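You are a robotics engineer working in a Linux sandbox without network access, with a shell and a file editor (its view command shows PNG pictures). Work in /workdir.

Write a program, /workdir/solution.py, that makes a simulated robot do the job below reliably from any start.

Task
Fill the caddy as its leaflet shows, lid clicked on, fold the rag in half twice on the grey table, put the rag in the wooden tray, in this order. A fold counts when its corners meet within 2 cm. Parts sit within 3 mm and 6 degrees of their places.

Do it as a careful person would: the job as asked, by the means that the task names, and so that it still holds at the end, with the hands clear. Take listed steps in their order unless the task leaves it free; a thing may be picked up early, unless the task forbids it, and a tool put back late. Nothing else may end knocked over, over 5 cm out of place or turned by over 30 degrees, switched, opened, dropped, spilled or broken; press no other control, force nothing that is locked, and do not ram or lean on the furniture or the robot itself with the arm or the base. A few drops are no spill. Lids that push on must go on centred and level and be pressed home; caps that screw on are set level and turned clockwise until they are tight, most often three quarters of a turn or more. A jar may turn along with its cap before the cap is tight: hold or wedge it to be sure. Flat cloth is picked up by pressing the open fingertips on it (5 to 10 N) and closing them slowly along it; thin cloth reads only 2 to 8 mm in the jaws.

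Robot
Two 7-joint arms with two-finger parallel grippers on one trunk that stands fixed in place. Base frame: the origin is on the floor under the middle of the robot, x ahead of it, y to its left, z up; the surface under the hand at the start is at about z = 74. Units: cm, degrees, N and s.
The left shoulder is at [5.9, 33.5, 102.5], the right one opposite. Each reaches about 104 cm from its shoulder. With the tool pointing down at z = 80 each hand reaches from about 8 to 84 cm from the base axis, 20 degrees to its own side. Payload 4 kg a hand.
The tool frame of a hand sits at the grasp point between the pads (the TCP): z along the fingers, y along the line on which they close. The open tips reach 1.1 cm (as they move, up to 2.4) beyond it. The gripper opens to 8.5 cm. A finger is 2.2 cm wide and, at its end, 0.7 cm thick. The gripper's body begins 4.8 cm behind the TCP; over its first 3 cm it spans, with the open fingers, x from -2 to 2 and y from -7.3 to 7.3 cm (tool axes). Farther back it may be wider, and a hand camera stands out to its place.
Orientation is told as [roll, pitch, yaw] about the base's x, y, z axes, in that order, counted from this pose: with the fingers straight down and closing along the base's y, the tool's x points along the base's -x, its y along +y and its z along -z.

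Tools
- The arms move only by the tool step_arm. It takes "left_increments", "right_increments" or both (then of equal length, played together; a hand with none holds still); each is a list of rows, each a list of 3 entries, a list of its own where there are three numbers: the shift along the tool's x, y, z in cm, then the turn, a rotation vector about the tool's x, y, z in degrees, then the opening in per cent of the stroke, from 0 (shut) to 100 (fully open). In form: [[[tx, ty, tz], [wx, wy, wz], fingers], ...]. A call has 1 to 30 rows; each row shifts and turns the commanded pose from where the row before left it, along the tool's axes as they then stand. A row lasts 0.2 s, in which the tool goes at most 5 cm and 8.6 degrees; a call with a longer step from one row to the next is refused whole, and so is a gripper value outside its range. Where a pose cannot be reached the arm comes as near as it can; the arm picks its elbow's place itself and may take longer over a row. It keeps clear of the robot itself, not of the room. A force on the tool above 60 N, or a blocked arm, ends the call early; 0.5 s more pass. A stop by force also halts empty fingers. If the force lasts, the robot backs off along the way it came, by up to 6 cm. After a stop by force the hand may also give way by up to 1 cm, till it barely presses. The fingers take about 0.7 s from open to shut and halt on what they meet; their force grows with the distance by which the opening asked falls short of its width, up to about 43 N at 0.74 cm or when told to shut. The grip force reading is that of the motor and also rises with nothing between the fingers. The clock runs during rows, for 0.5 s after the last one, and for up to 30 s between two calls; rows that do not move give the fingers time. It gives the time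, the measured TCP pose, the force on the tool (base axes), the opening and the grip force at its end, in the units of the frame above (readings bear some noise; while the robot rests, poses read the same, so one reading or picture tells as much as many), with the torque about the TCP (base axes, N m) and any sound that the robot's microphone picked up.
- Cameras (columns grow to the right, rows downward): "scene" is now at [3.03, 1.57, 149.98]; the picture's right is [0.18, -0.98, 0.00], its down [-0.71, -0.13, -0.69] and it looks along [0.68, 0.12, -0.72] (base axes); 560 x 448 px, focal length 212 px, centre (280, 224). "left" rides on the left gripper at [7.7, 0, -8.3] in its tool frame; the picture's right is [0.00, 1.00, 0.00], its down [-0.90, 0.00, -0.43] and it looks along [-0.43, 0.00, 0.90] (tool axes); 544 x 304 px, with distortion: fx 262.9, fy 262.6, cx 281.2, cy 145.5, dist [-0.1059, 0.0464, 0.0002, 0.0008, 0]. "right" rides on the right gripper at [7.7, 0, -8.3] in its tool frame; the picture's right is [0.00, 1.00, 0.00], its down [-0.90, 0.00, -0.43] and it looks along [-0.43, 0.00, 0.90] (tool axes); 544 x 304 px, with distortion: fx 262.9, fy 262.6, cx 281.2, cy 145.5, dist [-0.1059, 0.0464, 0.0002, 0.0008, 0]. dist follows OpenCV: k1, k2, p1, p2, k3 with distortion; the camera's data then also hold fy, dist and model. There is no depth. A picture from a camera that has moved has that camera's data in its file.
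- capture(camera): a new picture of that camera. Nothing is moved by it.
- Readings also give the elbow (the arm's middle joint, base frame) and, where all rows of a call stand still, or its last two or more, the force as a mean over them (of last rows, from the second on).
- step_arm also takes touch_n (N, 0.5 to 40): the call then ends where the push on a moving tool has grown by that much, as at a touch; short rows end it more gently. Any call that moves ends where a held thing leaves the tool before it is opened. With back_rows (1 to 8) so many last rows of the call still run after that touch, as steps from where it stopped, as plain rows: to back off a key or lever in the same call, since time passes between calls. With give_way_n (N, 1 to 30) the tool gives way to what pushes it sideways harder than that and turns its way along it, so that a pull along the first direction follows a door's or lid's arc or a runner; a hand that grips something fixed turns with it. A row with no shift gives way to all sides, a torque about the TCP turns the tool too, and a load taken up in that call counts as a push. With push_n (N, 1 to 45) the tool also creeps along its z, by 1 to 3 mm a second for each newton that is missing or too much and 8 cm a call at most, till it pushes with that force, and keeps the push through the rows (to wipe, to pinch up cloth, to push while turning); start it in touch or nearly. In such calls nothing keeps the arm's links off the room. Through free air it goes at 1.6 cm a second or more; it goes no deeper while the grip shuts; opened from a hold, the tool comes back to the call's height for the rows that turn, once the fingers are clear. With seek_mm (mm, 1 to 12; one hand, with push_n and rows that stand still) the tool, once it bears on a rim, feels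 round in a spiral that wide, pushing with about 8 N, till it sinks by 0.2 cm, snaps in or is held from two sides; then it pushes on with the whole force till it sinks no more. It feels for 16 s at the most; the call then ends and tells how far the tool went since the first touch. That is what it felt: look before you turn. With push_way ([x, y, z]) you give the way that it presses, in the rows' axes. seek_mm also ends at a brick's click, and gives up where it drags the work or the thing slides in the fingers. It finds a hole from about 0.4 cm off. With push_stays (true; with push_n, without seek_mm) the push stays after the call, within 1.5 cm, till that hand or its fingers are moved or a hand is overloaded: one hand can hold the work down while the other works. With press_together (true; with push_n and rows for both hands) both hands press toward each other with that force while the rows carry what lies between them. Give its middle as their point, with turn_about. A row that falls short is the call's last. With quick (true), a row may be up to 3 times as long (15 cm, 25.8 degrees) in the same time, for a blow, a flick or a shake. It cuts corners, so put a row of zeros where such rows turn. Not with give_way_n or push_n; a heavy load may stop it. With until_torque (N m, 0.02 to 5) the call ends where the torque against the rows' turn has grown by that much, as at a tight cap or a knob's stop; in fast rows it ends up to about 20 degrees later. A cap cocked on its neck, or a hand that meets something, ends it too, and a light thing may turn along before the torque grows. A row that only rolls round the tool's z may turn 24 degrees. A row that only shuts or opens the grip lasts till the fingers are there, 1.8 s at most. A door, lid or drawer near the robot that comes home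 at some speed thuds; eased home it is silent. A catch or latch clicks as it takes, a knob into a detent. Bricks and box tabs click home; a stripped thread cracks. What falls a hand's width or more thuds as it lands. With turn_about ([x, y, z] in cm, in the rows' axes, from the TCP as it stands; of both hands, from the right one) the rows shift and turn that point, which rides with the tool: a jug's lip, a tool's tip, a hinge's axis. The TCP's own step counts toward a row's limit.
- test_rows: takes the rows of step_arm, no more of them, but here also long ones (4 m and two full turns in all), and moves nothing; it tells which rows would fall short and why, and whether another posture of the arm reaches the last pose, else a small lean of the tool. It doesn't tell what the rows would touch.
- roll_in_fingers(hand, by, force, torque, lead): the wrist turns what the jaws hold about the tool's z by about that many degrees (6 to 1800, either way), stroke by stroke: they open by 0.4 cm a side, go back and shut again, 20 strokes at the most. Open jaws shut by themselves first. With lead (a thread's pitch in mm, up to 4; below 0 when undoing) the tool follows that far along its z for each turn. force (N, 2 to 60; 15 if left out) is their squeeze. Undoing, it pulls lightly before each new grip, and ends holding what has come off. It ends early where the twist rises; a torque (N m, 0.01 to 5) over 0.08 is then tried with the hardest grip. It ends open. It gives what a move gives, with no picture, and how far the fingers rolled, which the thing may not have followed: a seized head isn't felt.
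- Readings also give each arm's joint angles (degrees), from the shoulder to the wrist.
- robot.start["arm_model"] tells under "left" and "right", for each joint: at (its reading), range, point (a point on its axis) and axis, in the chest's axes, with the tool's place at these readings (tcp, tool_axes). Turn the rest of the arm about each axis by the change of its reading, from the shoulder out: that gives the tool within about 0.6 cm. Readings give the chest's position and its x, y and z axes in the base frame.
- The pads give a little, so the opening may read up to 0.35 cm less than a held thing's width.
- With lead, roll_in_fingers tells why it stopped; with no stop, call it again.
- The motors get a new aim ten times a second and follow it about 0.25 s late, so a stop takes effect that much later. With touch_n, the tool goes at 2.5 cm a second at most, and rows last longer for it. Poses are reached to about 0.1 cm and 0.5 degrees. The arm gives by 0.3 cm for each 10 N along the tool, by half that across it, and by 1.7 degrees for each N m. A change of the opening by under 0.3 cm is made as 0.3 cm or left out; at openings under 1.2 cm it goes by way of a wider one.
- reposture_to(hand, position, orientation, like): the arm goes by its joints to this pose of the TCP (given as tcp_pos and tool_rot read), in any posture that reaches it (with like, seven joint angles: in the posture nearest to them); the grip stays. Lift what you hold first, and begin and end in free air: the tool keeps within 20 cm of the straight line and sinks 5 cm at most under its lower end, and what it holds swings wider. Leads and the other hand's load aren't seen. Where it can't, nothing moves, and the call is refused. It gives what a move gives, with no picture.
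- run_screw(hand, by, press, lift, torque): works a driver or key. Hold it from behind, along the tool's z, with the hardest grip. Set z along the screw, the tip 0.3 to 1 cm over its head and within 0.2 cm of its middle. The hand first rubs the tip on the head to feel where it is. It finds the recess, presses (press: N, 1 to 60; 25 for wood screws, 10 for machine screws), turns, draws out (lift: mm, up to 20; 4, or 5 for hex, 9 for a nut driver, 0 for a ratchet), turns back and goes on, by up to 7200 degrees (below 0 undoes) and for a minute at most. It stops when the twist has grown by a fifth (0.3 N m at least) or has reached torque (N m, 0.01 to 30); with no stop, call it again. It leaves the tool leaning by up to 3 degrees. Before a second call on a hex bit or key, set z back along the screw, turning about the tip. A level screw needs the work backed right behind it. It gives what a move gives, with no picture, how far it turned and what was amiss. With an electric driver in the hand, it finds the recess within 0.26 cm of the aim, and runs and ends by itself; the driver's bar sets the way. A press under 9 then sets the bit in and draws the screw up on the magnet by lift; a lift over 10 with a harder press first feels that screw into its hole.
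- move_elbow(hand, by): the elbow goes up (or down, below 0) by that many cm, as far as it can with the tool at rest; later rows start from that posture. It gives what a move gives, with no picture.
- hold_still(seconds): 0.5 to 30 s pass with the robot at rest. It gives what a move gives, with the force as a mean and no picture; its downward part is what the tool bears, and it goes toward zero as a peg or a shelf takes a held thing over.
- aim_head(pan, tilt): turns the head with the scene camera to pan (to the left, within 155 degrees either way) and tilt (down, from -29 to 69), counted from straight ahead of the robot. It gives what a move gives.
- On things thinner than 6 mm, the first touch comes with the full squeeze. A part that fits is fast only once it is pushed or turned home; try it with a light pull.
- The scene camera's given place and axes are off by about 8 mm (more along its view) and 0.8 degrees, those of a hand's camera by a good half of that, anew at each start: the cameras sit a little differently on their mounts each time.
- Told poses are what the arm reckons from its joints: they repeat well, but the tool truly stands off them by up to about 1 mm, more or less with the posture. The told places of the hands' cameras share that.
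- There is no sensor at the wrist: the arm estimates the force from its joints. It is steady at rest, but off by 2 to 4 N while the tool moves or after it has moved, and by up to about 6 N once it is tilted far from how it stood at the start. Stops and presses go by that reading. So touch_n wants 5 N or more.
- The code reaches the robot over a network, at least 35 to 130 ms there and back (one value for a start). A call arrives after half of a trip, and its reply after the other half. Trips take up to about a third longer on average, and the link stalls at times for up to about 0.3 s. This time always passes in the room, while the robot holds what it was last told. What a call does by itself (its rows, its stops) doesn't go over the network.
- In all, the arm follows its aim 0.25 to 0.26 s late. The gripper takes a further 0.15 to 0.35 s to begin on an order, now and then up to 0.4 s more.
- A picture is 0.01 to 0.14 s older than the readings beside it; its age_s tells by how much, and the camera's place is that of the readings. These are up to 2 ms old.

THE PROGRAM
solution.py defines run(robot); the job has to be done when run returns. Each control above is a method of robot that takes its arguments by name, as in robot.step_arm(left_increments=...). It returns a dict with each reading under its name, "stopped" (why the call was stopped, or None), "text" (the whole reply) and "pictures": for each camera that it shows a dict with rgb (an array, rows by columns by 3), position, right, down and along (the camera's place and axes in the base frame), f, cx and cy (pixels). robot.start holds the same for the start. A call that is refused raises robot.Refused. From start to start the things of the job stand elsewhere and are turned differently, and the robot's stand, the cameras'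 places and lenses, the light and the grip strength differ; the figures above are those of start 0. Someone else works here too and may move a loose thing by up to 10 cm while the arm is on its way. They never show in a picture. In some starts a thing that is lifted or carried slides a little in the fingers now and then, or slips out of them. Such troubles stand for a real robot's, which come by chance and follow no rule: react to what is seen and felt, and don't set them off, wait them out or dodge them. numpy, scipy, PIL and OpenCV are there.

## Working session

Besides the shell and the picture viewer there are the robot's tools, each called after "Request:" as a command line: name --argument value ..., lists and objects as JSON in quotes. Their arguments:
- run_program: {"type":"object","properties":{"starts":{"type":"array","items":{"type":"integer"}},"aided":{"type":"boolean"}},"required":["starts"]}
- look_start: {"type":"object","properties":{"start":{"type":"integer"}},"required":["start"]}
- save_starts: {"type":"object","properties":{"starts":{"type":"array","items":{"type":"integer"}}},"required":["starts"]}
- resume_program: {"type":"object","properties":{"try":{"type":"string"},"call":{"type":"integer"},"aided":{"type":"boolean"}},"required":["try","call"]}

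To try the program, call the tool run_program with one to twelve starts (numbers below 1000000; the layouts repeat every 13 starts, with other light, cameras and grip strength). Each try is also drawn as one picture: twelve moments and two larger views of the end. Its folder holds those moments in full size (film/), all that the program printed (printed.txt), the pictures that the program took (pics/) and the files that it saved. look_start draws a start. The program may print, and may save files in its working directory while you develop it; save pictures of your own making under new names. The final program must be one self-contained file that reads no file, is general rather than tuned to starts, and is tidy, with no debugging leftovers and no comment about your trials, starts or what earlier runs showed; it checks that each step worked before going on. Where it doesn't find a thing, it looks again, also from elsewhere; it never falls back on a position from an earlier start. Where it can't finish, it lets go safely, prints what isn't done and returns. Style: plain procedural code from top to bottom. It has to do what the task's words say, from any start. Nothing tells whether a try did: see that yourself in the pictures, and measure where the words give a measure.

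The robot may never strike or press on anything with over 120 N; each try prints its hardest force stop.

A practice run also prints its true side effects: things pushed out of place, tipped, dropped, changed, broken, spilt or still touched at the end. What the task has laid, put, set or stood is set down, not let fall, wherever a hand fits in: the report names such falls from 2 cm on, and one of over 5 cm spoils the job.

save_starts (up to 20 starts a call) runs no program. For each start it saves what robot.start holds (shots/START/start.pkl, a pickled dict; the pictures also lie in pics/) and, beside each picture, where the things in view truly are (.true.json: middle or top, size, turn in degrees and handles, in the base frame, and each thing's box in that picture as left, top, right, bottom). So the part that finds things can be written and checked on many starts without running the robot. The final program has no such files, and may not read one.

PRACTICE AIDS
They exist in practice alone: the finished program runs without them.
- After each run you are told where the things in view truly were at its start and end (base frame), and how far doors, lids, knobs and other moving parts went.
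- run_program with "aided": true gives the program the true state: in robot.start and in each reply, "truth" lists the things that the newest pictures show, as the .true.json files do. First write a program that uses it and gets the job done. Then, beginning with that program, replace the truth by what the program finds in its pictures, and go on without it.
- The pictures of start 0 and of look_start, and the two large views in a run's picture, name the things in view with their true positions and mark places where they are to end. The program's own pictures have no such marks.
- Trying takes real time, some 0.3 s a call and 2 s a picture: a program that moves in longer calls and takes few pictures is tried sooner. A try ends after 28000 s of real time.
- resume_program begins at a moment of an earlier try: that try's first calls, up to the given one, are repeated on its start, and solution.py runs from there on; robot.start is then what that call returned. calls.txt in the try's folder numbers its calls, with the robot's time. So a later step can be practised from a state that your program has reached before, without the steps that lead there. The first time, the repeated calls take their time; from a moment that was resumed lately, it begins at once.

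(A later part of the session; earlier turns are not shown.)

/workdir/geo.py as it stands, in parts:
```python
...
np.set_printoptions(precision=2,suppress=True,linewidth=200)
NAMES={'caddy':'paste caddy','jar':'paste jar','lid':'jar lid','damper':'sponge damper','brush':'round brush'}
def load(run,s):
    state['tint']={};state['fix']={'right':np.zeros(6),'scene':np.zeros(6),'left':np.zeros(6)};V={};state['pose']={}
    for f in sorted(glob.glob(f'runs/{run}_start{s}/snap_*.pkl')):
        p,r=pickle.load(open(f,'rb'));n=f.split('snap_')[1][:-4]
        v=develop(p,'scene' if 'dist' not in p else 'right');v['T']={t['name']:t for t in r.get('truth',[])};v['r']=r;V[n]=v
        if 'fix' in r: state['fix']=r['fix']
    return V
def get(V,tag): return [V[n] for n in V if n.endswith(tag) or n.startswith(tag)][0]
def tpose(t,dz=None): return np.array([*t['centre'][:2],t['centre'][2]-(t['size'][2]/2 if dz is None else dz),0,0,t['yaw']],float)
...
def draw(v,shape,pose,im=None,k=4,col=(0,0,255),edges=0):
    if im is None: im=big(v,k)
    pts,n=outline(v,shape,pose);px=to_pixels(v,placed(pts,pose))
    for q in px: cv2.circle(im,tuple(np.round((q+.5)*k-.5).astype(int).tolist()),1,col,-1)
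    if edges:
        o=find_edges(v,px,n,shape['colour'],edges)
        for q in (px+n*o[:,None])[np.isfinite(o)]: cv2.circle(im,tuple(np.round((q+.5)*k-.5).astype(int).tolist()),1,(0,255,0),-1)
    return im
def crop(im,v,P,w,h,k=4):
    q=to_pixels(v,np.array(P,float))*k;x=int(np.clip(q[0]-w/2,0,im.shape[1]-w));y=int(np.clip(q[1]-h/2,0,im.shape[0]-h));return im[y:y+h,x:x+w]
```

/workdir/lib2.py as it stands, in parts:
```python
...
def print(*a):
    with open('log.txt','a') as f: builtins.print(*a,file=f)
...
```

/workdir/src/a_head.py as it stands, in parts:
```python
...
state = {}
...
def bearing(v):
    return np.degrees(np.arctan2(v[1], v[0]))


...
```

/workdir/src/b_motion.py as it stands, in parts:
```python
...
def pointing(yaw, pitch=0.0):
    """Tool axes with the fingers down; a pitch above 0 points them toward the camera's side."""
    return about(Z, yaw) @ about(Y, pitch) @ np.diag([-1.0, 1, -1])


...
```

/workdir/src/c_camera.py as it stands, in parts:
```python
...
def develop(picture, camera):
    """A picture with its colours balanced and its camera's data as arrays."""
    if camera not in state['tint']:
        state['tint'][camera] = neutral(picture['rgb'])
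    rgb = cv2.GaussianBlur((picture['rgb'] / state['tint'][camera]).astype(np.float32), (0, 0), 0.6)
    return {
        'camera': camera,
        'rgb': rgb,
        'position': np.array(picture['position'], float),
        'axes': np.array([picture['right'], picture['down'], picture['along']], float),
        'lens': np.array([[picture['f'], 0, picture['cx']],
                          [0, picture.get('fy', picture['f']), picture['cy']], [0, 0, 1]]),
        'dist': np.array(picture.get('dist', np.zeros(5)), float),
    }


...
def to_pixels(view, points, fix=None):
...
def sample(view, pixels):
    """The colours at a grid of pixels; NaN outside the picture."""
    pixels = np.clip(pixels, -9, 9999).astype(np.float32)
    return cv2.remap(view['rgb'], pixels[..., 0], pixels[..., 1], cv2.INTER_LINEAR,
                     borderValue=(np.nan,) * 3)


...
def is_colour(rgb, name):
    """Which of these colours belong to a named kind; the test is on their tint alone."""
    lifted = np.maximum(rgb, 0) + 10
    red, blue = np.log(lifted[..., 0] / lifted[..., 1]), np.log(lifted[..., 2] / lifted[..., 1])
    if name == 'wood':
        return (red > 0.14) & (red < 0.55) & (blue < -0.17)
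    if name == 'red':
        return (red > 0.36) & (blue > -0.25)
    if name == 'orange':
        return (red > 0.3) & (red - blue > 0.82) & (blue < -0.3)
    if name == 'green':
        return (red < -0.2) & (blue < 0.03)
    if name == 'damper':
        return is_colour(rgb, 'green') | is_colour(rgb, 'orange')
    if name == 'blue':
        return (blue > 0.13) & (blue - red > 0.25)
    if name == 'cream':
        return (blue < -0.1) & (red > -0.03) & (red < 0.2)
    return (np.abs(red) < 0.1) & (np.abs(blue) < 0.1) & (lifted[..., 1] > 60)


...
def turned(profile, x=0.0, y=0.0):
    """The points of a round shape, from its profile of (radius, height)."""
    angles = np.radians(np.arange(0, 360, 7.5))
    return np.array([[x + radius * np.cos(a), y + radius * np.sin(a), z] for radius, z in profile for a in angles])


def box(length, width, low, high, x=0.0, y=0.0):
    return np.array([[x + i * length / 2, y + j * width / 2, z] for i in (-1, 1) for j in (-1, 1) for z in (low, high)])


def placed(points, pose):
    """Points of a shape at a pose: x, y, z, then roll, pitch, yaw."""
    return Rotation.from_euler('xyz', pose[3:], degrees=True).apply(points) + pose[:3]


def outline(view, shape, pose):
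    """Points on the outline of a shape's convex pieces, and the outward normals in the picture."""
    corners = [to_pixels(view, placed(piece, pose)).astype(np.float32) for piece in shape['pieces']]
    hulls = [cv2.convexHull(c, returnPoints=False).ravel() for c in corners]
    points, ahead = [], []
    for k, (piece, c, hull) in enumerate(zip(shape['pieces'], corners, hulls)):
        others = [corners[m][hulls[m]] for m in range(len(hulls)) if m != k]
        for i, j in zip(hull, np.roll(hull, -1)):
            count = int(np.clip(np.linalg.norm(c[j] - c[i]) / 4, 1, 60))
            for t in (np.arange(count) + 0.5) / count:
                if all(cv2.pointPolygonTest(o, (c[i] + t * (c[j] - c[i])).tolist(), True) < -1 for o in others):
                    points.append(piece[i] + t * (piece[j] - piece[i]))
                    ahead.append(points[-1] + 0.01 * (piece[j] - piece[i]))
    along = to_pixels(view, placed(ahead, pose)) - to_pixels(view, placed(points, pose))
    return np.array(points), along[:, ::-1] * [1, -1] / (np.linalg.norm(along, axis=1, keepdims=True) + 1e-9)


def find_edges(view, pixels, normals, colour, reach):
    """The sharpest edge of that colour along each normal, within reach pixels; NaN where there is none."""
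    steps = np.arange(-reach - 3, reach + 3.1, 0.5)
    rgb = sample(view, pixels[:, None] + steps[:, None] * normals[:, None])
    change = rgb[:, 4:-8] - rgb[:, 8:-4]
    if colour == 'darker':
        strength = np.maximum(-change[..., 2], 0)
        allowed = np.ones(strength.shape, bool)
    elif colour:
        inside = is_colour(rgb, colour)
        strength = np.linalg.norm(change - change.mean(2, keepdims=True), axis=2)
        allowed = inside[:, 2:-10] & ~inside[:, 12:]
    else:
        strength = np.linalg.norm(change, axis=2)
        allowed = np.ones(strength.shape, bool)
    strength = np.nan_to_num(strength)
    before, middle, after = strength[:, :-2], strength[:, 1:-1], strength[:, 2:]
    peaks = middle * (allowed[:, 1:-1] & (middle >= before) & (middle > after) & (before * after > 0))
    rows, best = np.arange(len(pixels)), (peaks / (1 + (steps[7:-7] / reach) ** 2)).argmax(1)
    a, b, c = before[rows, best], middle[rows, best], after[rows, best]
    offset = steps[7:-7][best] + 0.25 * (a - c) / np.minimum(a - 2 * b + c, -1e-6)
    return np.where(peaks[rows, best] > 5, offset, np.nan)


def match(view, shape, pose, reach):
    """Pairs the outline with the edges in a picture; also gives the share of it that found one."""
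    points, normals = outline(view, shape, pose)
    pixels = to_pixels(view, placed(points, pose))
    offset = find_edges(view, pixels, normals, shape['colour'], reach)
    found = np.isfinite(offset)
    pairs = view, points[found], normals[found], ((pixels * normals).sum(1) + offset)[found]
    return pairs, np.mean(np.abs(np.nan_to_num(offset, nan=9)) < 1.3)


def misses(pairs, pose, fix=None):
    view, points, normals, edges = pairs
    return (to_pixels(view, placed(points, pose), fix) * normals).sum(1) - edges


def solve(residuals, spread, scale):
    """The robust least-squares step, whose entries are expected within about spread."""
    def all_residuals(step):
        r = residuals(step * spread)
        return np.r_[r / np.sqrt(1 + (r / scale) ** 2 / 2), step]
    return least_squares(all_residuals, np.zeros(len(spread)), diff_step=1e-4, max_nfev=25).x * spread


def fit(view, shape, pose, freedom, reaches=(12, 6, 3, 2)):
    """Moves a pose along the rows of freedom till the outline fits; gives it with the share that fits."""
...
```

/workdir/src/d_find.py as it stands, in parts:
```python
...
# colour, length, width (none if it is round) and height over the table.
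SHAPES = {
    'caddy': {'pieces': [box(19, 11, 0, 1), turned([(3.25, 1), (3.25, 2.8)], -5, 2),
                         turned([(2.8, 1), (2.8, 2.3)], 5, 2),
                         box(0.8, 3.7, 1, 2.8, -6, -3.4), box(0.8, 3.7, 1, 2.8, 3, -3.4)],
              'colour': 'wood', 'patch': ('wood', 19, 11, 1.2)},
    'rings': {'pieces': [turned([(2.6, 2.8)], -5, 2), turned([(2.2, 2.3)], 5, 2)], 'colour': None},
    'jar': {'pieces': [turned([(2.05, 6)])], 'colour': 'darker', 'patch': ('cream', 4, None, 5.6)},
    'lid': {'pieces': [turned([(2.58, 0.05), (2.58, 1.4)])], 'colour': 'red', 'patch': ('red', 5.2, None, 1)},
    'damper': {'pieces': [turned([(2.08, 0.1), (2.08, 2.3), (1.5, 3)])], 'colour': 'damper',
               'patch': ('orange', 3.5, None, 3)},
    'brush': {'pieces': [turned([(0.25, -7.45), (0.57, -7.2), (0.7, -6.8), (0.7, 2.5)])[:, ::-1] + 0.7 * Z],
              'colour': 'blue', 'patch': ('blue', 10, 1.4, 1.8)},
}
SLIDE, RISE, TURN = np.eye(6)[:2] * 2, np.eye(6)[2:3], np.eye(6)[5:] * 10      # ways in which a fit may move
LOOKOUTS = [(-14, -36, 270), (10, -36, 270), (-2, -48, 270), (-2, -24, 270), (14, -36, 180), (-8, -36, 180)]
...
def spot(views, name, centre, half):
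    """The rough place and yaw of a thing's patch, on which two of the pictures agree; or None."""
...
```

View /workdir/v/a.png

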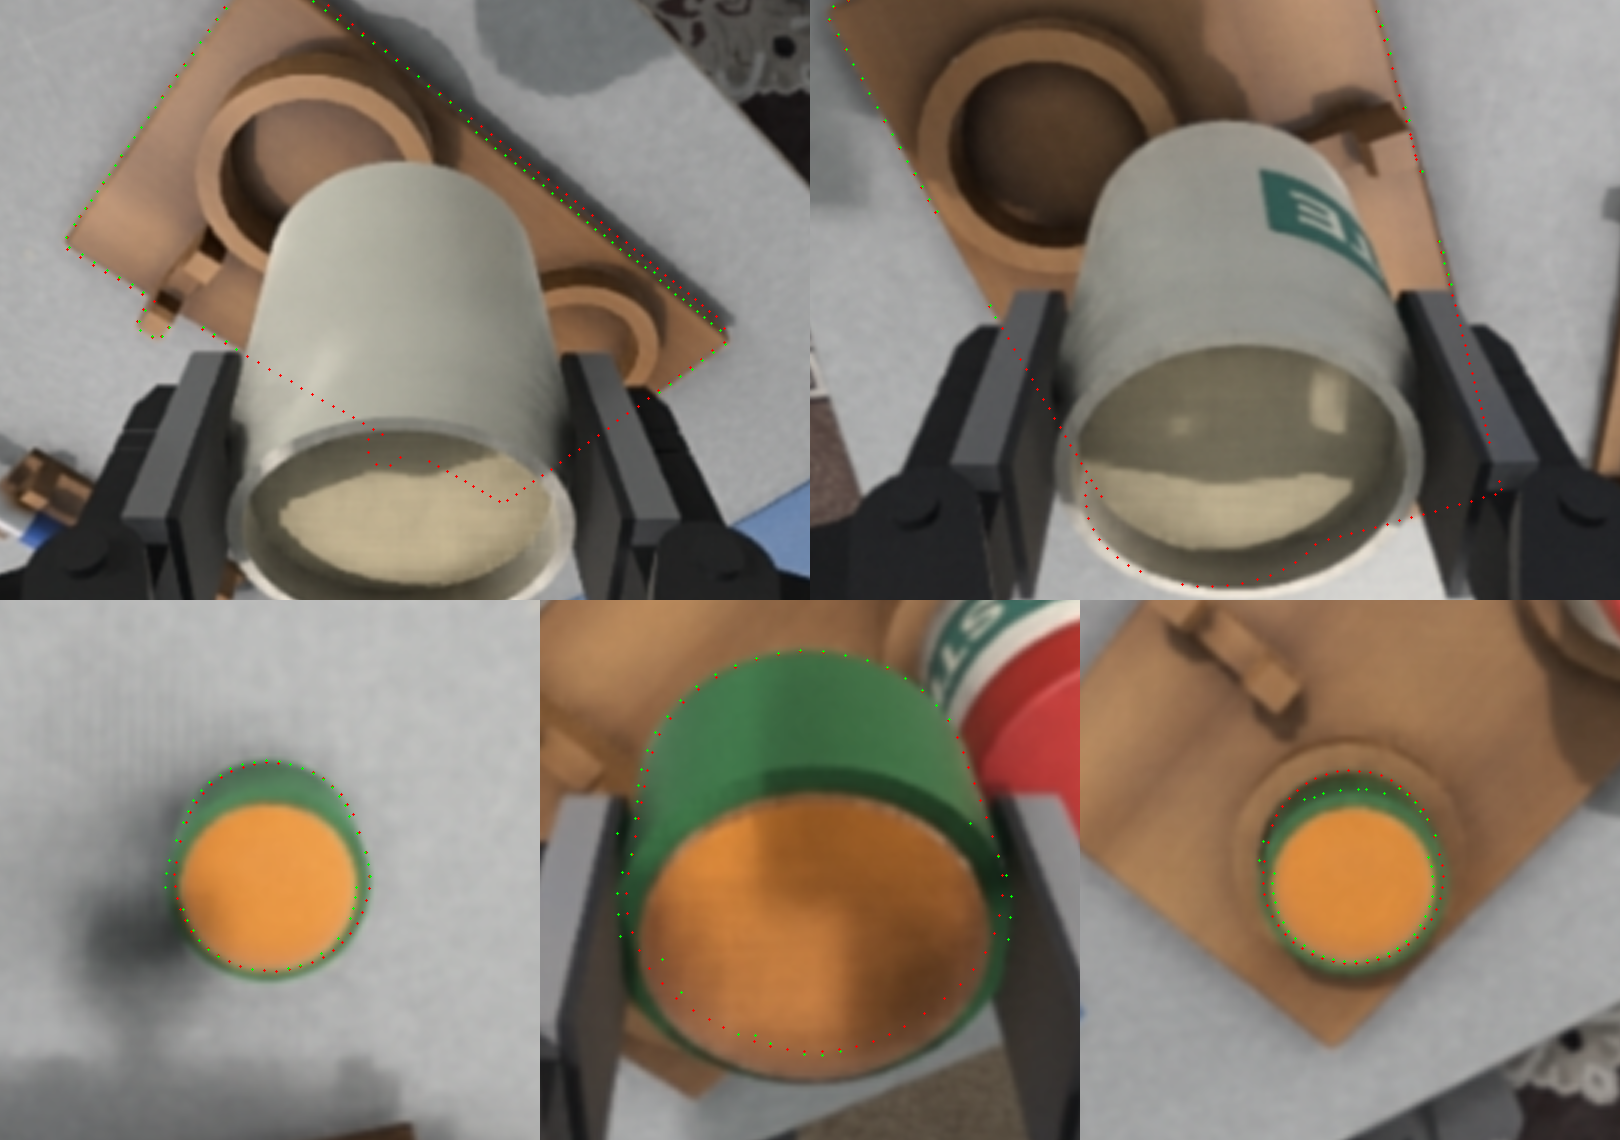

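```bash
cd /workdir && grep -l "left the tool" runs/*/log.txt runs/*/printed.txt 2>/dev/null; ls -d runs/* | wc -l; grep -h -B1 -A1 "left the tool" runs/0[01]*/log.txt runs/02*/log.txt 2>/dev/null | cut -c1-200 | head -30
cat > g9.py <<'EOF'
from geo import *
from scipy.optimize import minimize
F=pickle.load(open('fix029.pkl','rb'));D=[]
for run,s in (('029',1),('029',5),('031',40)):
    V=load(run,s);D.append((V,F[s] if run=='029' else state['fix']['right'].copy()))
def cost(sh,name,tags):
    c=[]
    for V,f in D:
        state['fix']['right']=f
        for n,v in V.items():
            if any(t in n for t in tags) and name in v['T']:
                pose=tpose(v['T'][name]);pts,nr=outline(v,sh,pose)
                o=find_edges(v,to_pixels(v,placed(pts,pose)),nr,sh['colour'],5)
                c.append(np.mean(np.minimum(np.nan_to_num(o,nan=9)**2,6)))
    return np.mean(c)
def opt(mk,name,tags,d0):
    d0=np.array(d0,float)
    r=minimize(lambda d:cost(mk(*d),name,tags),d0,method='Nelder-Mead',options=dict(initial_simplex=np.vstack([d0,d0+.1*np.eye(len(d0))]),xatol=.005,fatol=.002,maxfev=200));print(name,r.x,round(r.fun,2))
tags=['_per','26_','27_','28_','39_','40_']
opt(lambda r,z,r1,z1:{'pieces':[turned([(r,z),(r1,z1)])],'colour':'orange'},'sponge damper',tags,[1.85,3.05,1.4,3.35])
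opt(lambda r,z0,z1:{'pieces':[turned([(r,z0),(r,z1)])],'colour':'green'},'sponge damper',tags,[2.1,0.05,3.])
opt(lambda r,z:{'pieces':[turned([(r,z)])],'colour':'darker'},'paste jar',['near_jar','held_jar','above_jar','done_jar','16_read','17_read','18_','19_'],[2.1,6])
opt(lambda r,z0,z1:{'pieces':[turned([(r,z0),(r,z1)])],'colour':'red'},'jar lid',['_lid','23_','24_','25_'],[2.6,0.05,1.4])
opt(lambda r,a,b,z:{'pieces':[turned([(.35*r,a+.05),(.8*r,a+.3),(r,a+.7),(r,b)])[:,::-1]+z*Z],'colour':'blue'},'round brush',['_ush'],[.7,-7.5,2.5,.7])
EOF
python3 g9.py
```

```text
runs/010_start10/log.txt
runs/010_start5/log.txt
runs/016_start4/log.txt
runs/017_start10/log.txt
runs/017_start11/log.txt
runs/017_start12/log.txt
runs/017_start17/log.txt
runs/017_start7/log.txt
runs/017_start9/log.txt
runs/019_start2/log.txt
runs/019_start7/log.txt
runs/020_start1/log.txt
runs/020_start11/log.txt
runs/020_start4/log.txt
runs/020_start8/log.txt
runs/022_start1/log.txt
runs/031_start47/log.txt
runs/004_start1/printed.txt
runs/004_start9/printed.txt
188
  push t=53.6 | l [48.16 9.8 76.42] [0.0 0.0 -93.6] F[-2.9 0.6 6.4] w3.48 1.0 | r [47.66 -1.8 76.48] [-0.2 -0.2 86.7] F[-0.2 0.4 6.2] w3.56 1.2 
  shut t=55.4 | l [48.15 9.75 76.54] [0.1 -0.1 -93.6] F[-2.3 0.7 3.1] w2.4 0.3 | r [47.7 -1.76 76.59] [-0.5 -0.5 86.5] F[-1.6 0.2 2.2] w2.57 0.1 ['stopped in row 4 (right hand): the held thing left th
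  unload t=57.5 | l [48.15 9.77 77.01] [0.0 0.0 -93.6] F[-2.4 0.4 -0.6] w0.0 33.6 | r [47.72 -1.74 76.99] [-0.5 -0.5 86.6] F[-1.1 -0.1 -1.5] w0.19 37.9 
--
  push t=54.0 | r [38.46 -9.32 76.05] [-0.1 -6.2 11.0] F[0.6 -2.4 6.9] w6.53 1.5 | l [49.06 -7.2 76.0] [0.1 -5.6 -169.1] F[-0.3 -1.4 6.4] w6.55 1.3 
  shut t=56.0 | r [38.55 -9.23 76.59] [0.0 -6.0 11.2] F[-0.2 -0.7 -0.6] w4.13 0.3 | l [49.22 -7.27 76.53] [0.2 -5.5 -169.0] F[-0.6 -0.5 1.1] w4.01 0.8 ['stopped in row 5 (right hand): the held thing l
  unload t=58.2 | r [38.6 -9.32 77.04] [0.0 -6.0 11.1] F[0.4 0.8 -1.4] w0.43 6.0 | l [49.15 -7.27 77.01] [0.2 -5.5 -169.0] F[-2.9 -0.5 -0.9] w0.36 7.1 
--
  push t=20.1 | l [49.8 14.33 76.32] [0.1 0.0 -88.2] F[-0.9 1.1 7.0] w4.57 1.2 | r [51.9 -15.83 76.25] [0.0 0.0 91.8] F[-0.3 -2.2 7.5] w4.57 1.4 
  shut t=23.9 | l [49.91 14.29 76.6] [0.1 0.1 -88.4] F[-0.2 1.6 0.6] w0.32 1.0 | r [51.91 -15.8 76.51] [-0.1 -0.2 91.8] F[0.9 -0.7 0.7] w0.36 0.1 ['stopped in row 11 (left hand): the held thing left t
  laid t=32.3 | l [49.63 14.07 77.48] [-19.7 0.2 -90.0] F[0.8 0.9 0.4] w0.22 45.4 J[18 54 -2 78 -5 67 -107] e[38 23 128] | r [50.67 -16.13 77.51] [20.1 -0.5 90.0] F[0.0 0.4 -0.7] w0.22 38.0 J[16 54 -1
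--
= hang (-2.9 -0.4 +0.0) (+1.4 -0.6 +0.7) (+1.6 -0.5 -0.6) (-0.1 +1.4 -0.1) z -17.1
!! stopped in row 16 (right hand): the held thing left the tool; the commanded pose is now the measured one ['stopped in row 16 (right hand): the held thing left the tool; the commanded pose is now th
  !! t=71.7 | l [30.46 8.66 95.39] [0.2 -6.9 -102.3] F[-0.1 0.0 -0.3] w0.49 0.8 J[32 10 -8 115 -6 52 -114] e[12 30 144] | r [28.73 -2.07 95.1] [0.5 15.8 -101.8] F[1.0 1.8 -1.4] w0.73 0.0 J[4 14 -51 11
  out t=71.7 | l [30.46 8.66 95.39] [0.2 -6.9 -102.3] F[-0.1 0.0 -0.3] w0.49 0.8 J[32 10 -8 115 -6 52 -114] e[12 30 144] | r [28.73 -2.07 95.1] [0.5 15.8 -101.8] F[1.0 1.8 -1.4] w0.73 0.0 J[4 14 -51 1
  laid t=77.2 | l [51.67 8.91 77.5] [-20.1 -6.7 -87.7] F[-1.3 -0.2 4.1] w0.51 3.0 J[17 57 -6 72 -9 68 -107] e[40 23 126] | r [51.62 -3.37 77.41] [-20.6 15.0 -95.4] F[-1.2 1.0 -0.4] w0.73 0.0 J[1 65 -4
--
= hang (-2.5 -0.5 -0.1) (+1.3 -0.5 +0.8) (+1.5 -0.6 -0.4) (-0.4 +1.6 -0.2) z -17.0
!! stopped in row 11 (right hand): the held thing left the tool; the commanded pose is now the measured one ['stopped in row 11 (right hand): the held thing left the tool; the commanded pose is now th
  !! t=63.1 | l [30.69 0.99 95.17] [-0.5 -8.4 -127.0] F[0.6 -1.4 -1.9] w0.56 0.4 J[36 19 -13 104 -5 57 -98] e[17 26 142] | r [24.9 -6.57 95.35] [0.8 17.8 -126.7] F[-0.1 0.5 0.6] w0.64 0.1 J[40 -2 -15 
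  out t=63.1 | l [30.69 0.99 95.17] [-0.5 -8.4 -127.0] F[0.6 -1.4 -1.9] w0.56 0.4 J[36 19 -13 104 -5 57 -98] e[17 26 142] | r [24.9 -6.57 95.35] [0.8 17.8 -126.7] F[-0.1 0.5 0.6] w0.64 0.1 J[40 -2 -15
  laid t=68.9 | l [46.72 1.86 77.6] [-20.0 -6.7 -87.8] F[0.2 -0.3 -0.4] w0.6 0.6 J[24 55 -8 76 -10 64 -114] e[38 20 127] | r [46.47 -10.59 77.15] [-21.0 14.5 -95.6] F[-0.6 -0.4 -0.8] w0.64 0.0 J[11 51
--
  rag  [[39.8 19.3 74.3] [40.9 -10.9 74.3] [41.3 -11.7 74.1] [40.3 18.5 74.1]] top 77.0 0.43 [1.0, 0.9, 30.2, 30.2, 31.0, 29.4]
!! stopped in row 3 (right hand): the held thing left the tool; the commanded pose is now the measured one ['stopped in row 3 (right hand): the held thing left the tool; the commanded pose is now the 
  !! t=70.3 | l [51.77 4.29 84.49] [0.3 -7.4 -178.6] F[0.4 -0.6 -0.1] w1.12 3.6 J[20 48 -19 74 10 65 -40] e[35 23 131] | r [39.56 3.65 84.54] [0.2 16.2 -178.6] F[1.5 0.7 2.0] w0.95 0.1 J[48 34 -11 104
  rag hang [[40.6 16.6 74.2] [43.3 -8.8 74.3] [43.7 -9.5 74.1] [41.5 16.1 74.1]] top 84.1 0.36 [1.0, 0.8, 25.5, 25.7, 26.3, 25.0]
--
= hang (-13.0 -1.3 +0.0) (+12.4 +0.7 +0.1) (+13.1 +1.1 -0.1) (-12.5 -0.4 -0.1) z -18.8
sponge damper [1.82 2.99 1.28 3.49] 2.85
sponge damper [2.08 0.2  2.9 ] 3.62
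paste jar [2.03 6.08] 2.44
jar lid [2.55 0.22 1.57] 1.42
round brush [ 0.67 -7.53  2.31  1.  ] 2.23
```

```bash
cd /workdir && python3 - <<'EOF'
s=open('src/c_camera.py').read()
a=s.index('def find_edges');b=s.index('def match')
s=s[:a]+'''def find_edges(view, pixels, normals, contrast, reach):
    """The sharpest edge along each normal, within reach pixels; NaN where there is none.

    The contrast weighs red, green and blue so that the inside comes out higher; with None any edge counts.
    """
    steps = np.arange(-reach - 1.5, reach + 1.6, 0.5)
    rgb = sample(view, pixels[:, None] + steps[:, None] * normals[:, None])
    change = rgb[:, :-4] - rgb[:, 4:]
    strength = np.linalg.norm(change, axis=2) if contrast is None else change @ contrast
    before, middle, after, steps = strength[:, :-2], strength[:, 1:-1], strength[:, 2:], steps[3:-3]
    peaks = np.where((middle >= before) & (middle > after), middle, 0)
    rows, best = np.arange(len(pixels)), (peaks / (1 + (steps / reach) ** 2)).argmax(1)
    a, b, c = before[rows, best], middle[rows, best], after[rows, best]
    return np.where(peaks[rows, best] > 7, steps[best] + 0.25 * (a - c) / np.minimum(a - 2 * b + c, -1e-6), np.nan)


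'''+s[b:]
s=s.replace("shape['colour'], reach)","shape['contrast'], reach)")
s=s.replace('''            count = int(np.clip(np.linalg.norm(c[j] - c[i]) / 4, 1, 60))
''','''            if min(piece[i, 2], piece[j, 2]) < shape.get('shaded_below', -1):
                continue
            count = int(np.clip(np.linalg.norm(c[j] - c[i]) / 4, 1, 60))
''')
s=s.replace('''    if name == 'damper':
        return is_colour(rgb, 'green') | is_colour(rgb, 'orange')
''','')
s=s.replace('''        return (blue < -0.1) & (red > -0.03) & (red < 0.2)
    return (np.abs(red) < 0.1) & (np.abs(blue) < 0.1) & (lifted[..., 1] > 60)
''','''        return (blue < -0.1) & (red > -0.03) & (red < 0.2)
    return is_colour(rgb, 'cream') | ((blue < -0.03) & (red > 0.015) & (lifted[..., 0] > 215))
''')
open('src/c_camera.py','w').write(s)
s=open('src/d_find.py').read()
a=s.index('SHAPES = {');b=s.index('SLIDE, RISE')
s=s[:a]+'''SHAPES = {
    'caddy': {'pieces': [box(19, 11, 0, 1), turned([(3.25, 1), (3.25, 2.8)], -5, 2),
                         turned([(2.8, 1), (2.8, 2.3)], 5, 2),
                         box(0.8, 3.7, 1, 2.8, -6, -3.4), box(0.8, 3.7, 1, 2.8, 3, -3.4)],
              'shaded_below': 0.5, 'contrast': (1, 0, -1), 'patch': ('wood', 19, 11, 1.2)},
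    'rings': {'pieces': [turned([(2.6, 2.8)], -5, 2), turned([(2.2, 2.3)], 5, 2)], 'contrast': None},
    'jar': {'pieces': [turned([(2.08, 6)])], 'contrast': (0, 0, -1), 'patch': ('paste', 4, None, 5.6)},
    'lid': {'pieces': [turned([(2.6, 0.05), (2.6, 1.4)])], 'contrast': (1, -1, 0), 'patch': ('red', 5.2, None, 1)},
    'damper': {'pieces': [turned([(1.85, 3), (1.3, 3.4)])], 'contrast': (1, -1, 0), 'patch': ('orange', 3.5, None, 3)},
    'brush': {'pieces': [turned([(0.25, -7.45), (0.57, -7.2), (0.7, -6.8), (0.7, 2.4)])[:, ::-1] + 0.7 * Z],
              'contrast': (-1, 0, 1), 'patch': ('blue', 10, 1.4, 1.8)},
}
'''+s[b:]
open('src/d_find.py','w').write(s)
EOF
sed -i "s/shape\['colour'\]/shape['contrast']/" geo.py
cat > g10.py <<'EOF'
from geo import *
rng=np.random.default_rng(0)
def calib(views,pose):
    ways=np.vstack([SLIDE,TURN]);fix=np.zeros(6)
    for reach in (30,20,12,6,3,2):
        state['fix']['right']=fix
        pairs,shares=zip(*[match(v,SHAPES['caddy'],pose,reach) for v in views])
        st=solve(lambda s:np.concatenate([misses(p,pose+s[6:]@ways,fix+s[:6]) for p in pairs]),np.r_[[.5]*6,1,1,1],reach/2)
        pose,fix=pose+st[6:]@ways,fix+st[:6]
    state['fix']['right']=fix;return pose,shares
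for run,s in (('029',1),('029',5),('031',40),('031',47)):
    V=load(run,s);vs=[V[n] for n in list(V)[:6] if 'cal' in n or 'wide' in n or 'survey' in n];t=tpose(vs[0]['T']['paste caddy'])
    p,sh=calib(vs,t+[.7,-.5,0,0,0,2]);print(run,s,'calib',(p-t)[[0,1,5]],state['fix']['right'],np.array(sh))
    for name in NAMES:
        o=''
        for n,v in V.items():
            if NAMES[name] not in v['T'] or v['camera']!='right' or int(n[:2])>41: continue
            t=tpose(v['T'][NAMES[name]]);px=to_pixels(v,t[:3]+Z)
            if np.linalg.norm(v['position']-t[:3])>26 or not(20<px[1]<(260 if 'line' in n or 'above' in n else 190) and abs(px[0]-280)<(200 if name=='caddy' else 40)): continue
            if name=='caddy' and not any(k in n for k in('line','above','is_in')): continue
            ways=np.vstack([SLIDE,TURN]) if name=='caddy' else np.vstack([SLIDE,RISE]+[TURN]*(name=='brush'))
            p,q=fit(v,SHAPES[name],t+np.r_[rng.normal(0,.25,2),0,0,0,0],ways);R=pointing(bearing(v['axes'][0])-90)*[1,1,-1]
            o+=f" {n[:4]}:{q:.2f}{R.T@(p-t)[:3]}"
        print('  ',name,o.replace('  ',' ').replace('0.','.'))
    v=[V[n] for n in V if 'survey' in n][:2]
    if v: t=tpose(v[0]['T']['paste jar']);print('  jar spot',spot(v,'jar',t,30)-t,state['score'])
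EOF
python3 g10.py
```

```text
029 1 calib [-0.1  -0.07 -0.03] [ 0.13 -0.01 -0.06  0.42 -0.35 -0.18] [1.   0.85 1.   0.88]
   caddy  09_a:.58[-.1  .07 . ] 15_a:.78[-.15 .01 . ] 21_a:.48[-.06 .03 . ] 27_a:.45[.02 .1 . ]
   jar  07_n:1.00[-.07 -.06 -.19] 08_h:.83[-.08 .02 .09] 09_a:.83[-.12 .11 .03] 10_l:.79[-.1  .06 .13] 15_a:.29[1.51 .04 3.93] 16_l:.40[1.19 .05 3.06]
   lid  13_n:1.00[-.12 .06 -.11] 15_a:.91[-.11 .01 .13] 17_d:1.00[-.14 .02 .01]
   damper  19_n:1.00[-.04 .06 -.25] 20_h:1.00[.  .1 .01] 21_a:1.00[-.09 .01 .06] 22_l:1.00[-.09 .09 .04]
   brush  25_n:.98[-.05 -.11 .41] 27_a:.83[.08 .05 .25]
029 5 calib [ 0.02 -0.06 -0.07] [-0.23  0.86 -0.23  0.28 -0.4   0.13] [0.97 1.   0.87 1.  ]
   caddy  09_a:.89[ .05 -.03 . ] 15_a:.46[.02 .1 . ] 21_a:.56[-.04 .08 . ] 27_a:.46[-.8  .07 . ]
   jar  07_n:.92[-.21 -.08 -.27] 08_h:.81[-.17 -.02 .06] 09_a:.60[-.88 .02 -1.24] 10_l:.60[-.91 .06 -1.28] 15_a:.29[.77 .03 2.42] 16_l:.33[.67 .03 2.14]
   lid  13_n:.94[-.23 .  -.34] 14_h:.93[.01 .11 .14] 15_a:.98[-.04 .07 .07] 16_l:.96[-.01 .07 .15] 17_d:1.00[-.15 .11 -.14] 21_a:1.00[-.06 .09 .16]
   damper  19_n:1.00[-.03 .08 -.16] 20_h:1.00[-.02 .01 .07] 21_a:1.00[-.07 .04 .03] 22_l:1.00[-.04 .12 .1 ]
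   brush  25_n:.98[-.16 .03 .11] 27_a:.75[-.39 .1  .13]
031 40 calib [0.01 0.05 0.1 ] [-0.5   0.27  0.55  0.2  -0.34  0.12] [1.   1.   0.83 0.93 0.76]
   caddy  19_l:.46[-.58 .27 . ] 24_l:.40[-1.53 .83 . ] 27_l:.59[ .05 -.03 . ] 39_l:.59[.07 .01 . ] 40_l:.66[.03 .04 . ]
   jar  16_r:.98[-.18 .03 -.17] 17_r:1.00[-.26 .06 -.23] 19_l:.92[-.09 .09 .11] 21_r:1.00[-.2  .06 -.18] 22_r:.94[-.24 .03 -.18]
   lid  23_h:1.00[-.02 -.07 -.11] 24_l:.90[.  .  .13] 25_i:1.00[-.01 .  -.04]
   damper  26_h:1.00[-.07 -.08 -.36] 27_l:1.00[ .08 -.03 .09] 29_h:1.00[-.07 .03 -.39] 32_h:1.00[-.09 .05 -.38] 35_h:1.00[-.1  .02 -.41] 38_h:1.00[-.09 .04 -.41] 39_l:1.00[ .03 -.02 .08] 40_l:1.00[.  .02 .08]
   brush 
  jar spot [-0.2 -0.2  0.   0.   0.  -3. ] 0.9692832
031 47 calib [-0.01  0.05 -0.33] [0.06 0.13 0.16 0.43 0.2  0.04] [0.98 1.   0.8  0.99 0.75]
   caddy  12_l:.55[ .01 -.02 . ] 14_l:.37[ .02 -.03 . ]
   jar  07_r:1.00[-.22 .06 -.14] 08_r:1.00[-.06 .02 -.13] 10_l:.85[-.06 .03 .04] 12_l:.83[-.06 .07 .02] 14_l:.81[.04 .07 .05]
   lid 
   damper 
   brush 
  jar spot [  -0.    -0.2    0.     0.     0.  -106. ] 0.97711265
```

```bash
cd /workdir && cut -c1-250 runs/022_start1/log.txt | grep -B6 -A3 "left the tool" | head -14; echo; for f in runs/020_start{1,4,8,11}/log.txt runs/019_start{2,7}/log.txt; do grep -A1 "left the tool" $f | cut -c1-200 | head -2 | sed 's/; the commanded.*//'; done
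```

```text
== start 1 3.2 55
  above t=20.8 | l [68.4 -1.67 77.38] [0.1 17.8 -177.8] F[0.0 -0.1 -1.4] w4.51 0.0 J[35 60 4 61 9 44 -41] e[36 12 123] | r [44.69 -2.81 77.28] [-0.1 6.2 -178.0] F[-1.3 0.8 0.8] w4.51 0.1 J[37 42 -4 102 13 31 -49] e[29 -16 134] 
  push t=22.9 | l [68.87 -1.75 76.49] [0.0 18.0 -177.8] F[-2.5 -0.2 5.9] w4.56 0.9 | r [44.88 -2.74 76.36] [-0.4 6.2 -178.0] F[-1.6 -1.3 6.7] w4.6 1.5 
  shut t=33.9 | l [69.01 -1.66 76.74] [0.1 18.1 -177.8] F[-1.5 1.1 6.6] w0.72 6.2 | r [44.96 -2.81 76.62] [0.0 6.4 -178.0] F[-1.2 3.4 6.0] w0.2 25.2 
!! stopped in row 5 (left hand): the held thing left the tool; the commanded pose is now the measured one ['stopped in row 5 (left hand): the held thing left the tool; the commanded pose is now the measured one']
  !! t=35.3 | l [65.71 -5.08 85.26] [-0.2 18.1 -177.9] F[0.6 0.4 -0.3] w0.0 20.2 J[40 54 5 59 9 53 -44] e[33 12 127] | r [42.32 -6.26 85.61] [-0.1 6.0 -177.9] F[-0.9 0.6 -0.6] w0.2 24.7 J[34 30 -6 107 11 39 -45] e[24 -22 139] ['stopped in row 5 (left
  laid t=40.0 | l [59.0 10.62 77.33] [21.0 17.1 -172.0] F[-0.5 0.3 -1.3] w0.0 20.2 J[4 47 -19 106 4 6 -23] e[36 32 132] | r [35.62 9.88 77.41] [20.0 5.7 -176.6] F[-0.3 0.7 -0.5] w0.2 24.8 J[63 56 -1 73 16 67 -70] e[22 -2 126] 
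  rag  [[33.8 1.2 67.2] [32.8 -2.9 66.9] [53.9 -15.8 74.1] [56.2 8.5 74.3]] top 78.2 0.49 [24.6, 25.8, 4.2, 24.4, 27.2, 27.1]

!! stopped in row 4 (right hand): the held thing left the tool
  !! t=60.7 | l [53.42 -0.88 78.09] [-0.2 -14.1 -177.9] F[-0.1 -1.3 -2.1] w0.36 5.3 J[23 63 -21 57 10 74 -41] e[40 19 122] | r [39.03 -2.02 78.16] [-0.2 -0.1 -177.9] F[0.0 0.5 -0.9] w0.0 19.6 J[32 42 
  shut t=23.9 | l [49.91 14.29 76.6] [0.1 0.1 -88.4] F[-0.2 1.6 0.6] w0.32 1.0 | r [51.91 -15.8 76.51] [-0.1 -0.2 91.8] F[0.9 -0.7 0.7] w0.36 0.1 ['stopped in row 11 (left hand): the held thing left t
  laid t=30.5 | l [48.35 14.13 77.46] [-14.6 -0.1 -90.3] F[-0.7 -1.2 0.2] w0.22 45.4 J[19 49 -2 87 -4 58 -108] e[36 23 130] | r [49.49 -16.1 77.46] [15.1 -0.3 89.8] F[0.7 0.3 -1.6] w0.22 38.0 J[17 50 
!! stopped in row 4 (right hand): the held thing left the tool
  !! t=75.4 | l [54.23 4.04 78.2] [-0.1 -14.1 -177.7] F[0.1 -0.9 0.5] w0.28 33.7 J[19 60 -18 62 9 72 -36] e[41 22 124] | r [39.38 2.9 78.15] [-0.2 -0.1 -177.4] F[-1.5 -1.2 -2.0] w0.0 27.7 J[35 45 -18 
!! stopped in row 5 (right hand): the held thing left the tool
  !! t=61.4 | l [42.76 -1.05 79.09] [-0.3 -13.8 -177.8] F[0.1 -0.6 -2.4] w1.0 22.2 J[27 52 -20 81 7 60 -47] e[36 19 129] | r [28.82 -2.19 79.09] [-0.2 0.0 -177.6] F[-1.3 -0.3 0.8] w0.0 19.6 J[41 35 -1
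!! stopped in row 17 (right hand): the held thing left the tool
  !! t=80.8 | l [52.38 14.79 89.63] [4.4 -6.0 -179.8] F[1.5 -1.0 0.7] w0.0 31.9 J[-12 50 -58 83 36 72 -49] e[37 41 130] | r [41.5 14.53 89.04] [-4.2 -6.2 0.8] F[-0.1 1.9 0.4] w0.0 34.2 J[36 54 -48 66 
  shut t=58.2 | l [47.88 -17.16 76.75] [0.4 -5.4 -178.4] F[-1.0 -2.4 2.2] w0.0 2.1 | r [37.31 -18.02 76.69] [2.6 -6.0 1.3] F[0.6 0.1 2.2] w0.31 2.3 ['stopped in row 9 (right hand): the held thing left
  rag  [[33.3 15.5 74.1] [36.7 -18.0 74.2] [36.1 -18.6 74.1] [35.4 15.7 74.1]] top 76.2 0.5 [2.1, 0.9, 33.7, 34.3, 34.2, 33.7]
```

```bash
cd /workdir && python3 - <<'EOF'
s=open('src/c_camera.py').read()
a=s.index('def outline');b=s.index('def find_edges')
s=s[:a]+'''def outline(view, shape, pose):
    """Points on the outline of a shape's convex pieces and round its holes, with their normals in the picture."""
    pieces, solid = shape['pieces'] + shape.get('holes', []), len(shape['pieces'])
    corners = [to_pixels(view, placed(piece, pose)).astype(np.float32) for piece in pieces]
    hulls = [cv2.convexHull(c, clockwise=k >= solid, returnPoints=False).ravel() for k, c in enumerate(corners)]
    points, ahead = [], []
    for k, (piece, c, hull) in enumerate(zip(pieces, corners, hulls)):
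        others = [corners[m][hulls[m]] for m in range(solid) if m != k and k < solid]
        for i, j in zip(hull, np.roll(hull, -1)):
            if min(piece[i, 2], piece[j, 2]) < shape.get('shaded_below', -1):
                continue
            count = int(np.clip(np.linalg.norm(c[j] - c[i]) / 4, 1, 60))
            for t in (np.arange(count) + 0.5) / count:
                if all(cv2.pointPolygonTest(o, (c[i] + t * (c[j] - c[i])).tolist(), True) < -1 for o in others):
                    points.append(piece[i] + t * (piece[j] - piece[i]))
                    ahead.append(points[-1] + 0.01 * (piece[j] - piece[i]))
    along = to_pixels(view, placed(ahead, pose)) - to_pixels(view, placed(points, pose))
    return np.array(points), along[:, ::-1] * [1, -1] / (np.linalg.norm(along, axis=1, keepdims=True) + 1e-9)


'''+s[b:]
open('src/c_camera.py','w').write(s)
EOF
cat > g11.py <<'EOF'
from geo import *
from scipy.optimize import minimize
exec(open('g10.py').read().split('for run,s')[0].split('import *')[1])
D=[]
for run,s in (('029',1),('029',5),('029',0),('029',2),('031',40),('031',47)):
    V=load(run,s);vs=[V[n] for n in list(V)[:6] if 'cal' in n or 'wide' in n or 'survey' in n];t=tpose(vs[0]['T']['paste caddy'])
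    p,sh=calib(vs,t);D.append((V,state['fix']['right'].copy(),p))
def cost(sh,name,tags,own=False):
    c=[]
    for V,f,p in D:
        state['fix']['right']=f
        for n,v in list(V.items())[:29]:
            if any(t in n for t in tags) and name in v['T']:
                pose=p if own else tpose(v['T'][name]);pts,nr=outline(v,sh,pose);px=to_pixels(v,placed(pts,pose))
                if np.linalg.norm(v['position']-pose[:3])>36: continue
                o=find_edges(v,px,nr,sh['contrast'],4)
                c+=list(np.minimum(np.nan_to_num(o,nan=9)**2,5)[(px[:,1]>8)&(px[:,1]<180)&(abs(px[:,0]-272)<260)])
    return np.mean(c)
def opt(mk,name,tags,d0,own=False):
    d0=np.array(d0,float)
    r=minimize(lambda d:cost(mk(*d),name,tags,own),d0,method='Nelder-Mead',options=dict(initial_simplex=np.vstack([d0,d0+.1*np.eye(len(d0))]),xatol=.005,fatol=.002,maxfev=120));print(name,r.x,round(r.fun,2))
opt(lambda r,z:{'pieces':[],'holes':[turned([(r,z)],-5,2)],'contrast':(1,0,-1)},'paste caddy',['cal'],[2.6,2.8],True)
opt(lambda r,z:{'pieces':[],'holes':[turned([(r,z)],5,2)],'contrast':(1,0,-1)},'paste caddy',['cal'],[2.2,2.3],True)
opt(lambda r,a,b,z,r2:{'pieces':[turned([(.35*r,a+.05),(.8*r,a+.3),(r,a+.7),(r2,b)])[:,::-1]+z*Z],'contrast':(-1,0,1)},'round brush',['_'],[.7,-7.5,2.5,.7,.7])
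rows=[]
for (V,f,p),ns in ((D[0],('25','29')),(D[1],('25','27'))):
    state['fix']['right']=f
    for n in ns:
        v=get(V,n);t=v['T']['round brush'];rows.append(crop(draw(v,SHAPES['brush'],tpose(t),k=4,edges=4),v,t['centre'],300,1000,4))
cv2.imwrite('v/a.png',np.hstack(rows))
EOF
rm -f v/a.png; python3 g11.py
```

```text
paste caddy [2.54 2.76] 0.16
paste caddy [2.15 2.16] 0.08
round brush [ 0.68 -7.55  2.42  0.94  0.66] 1.36
```

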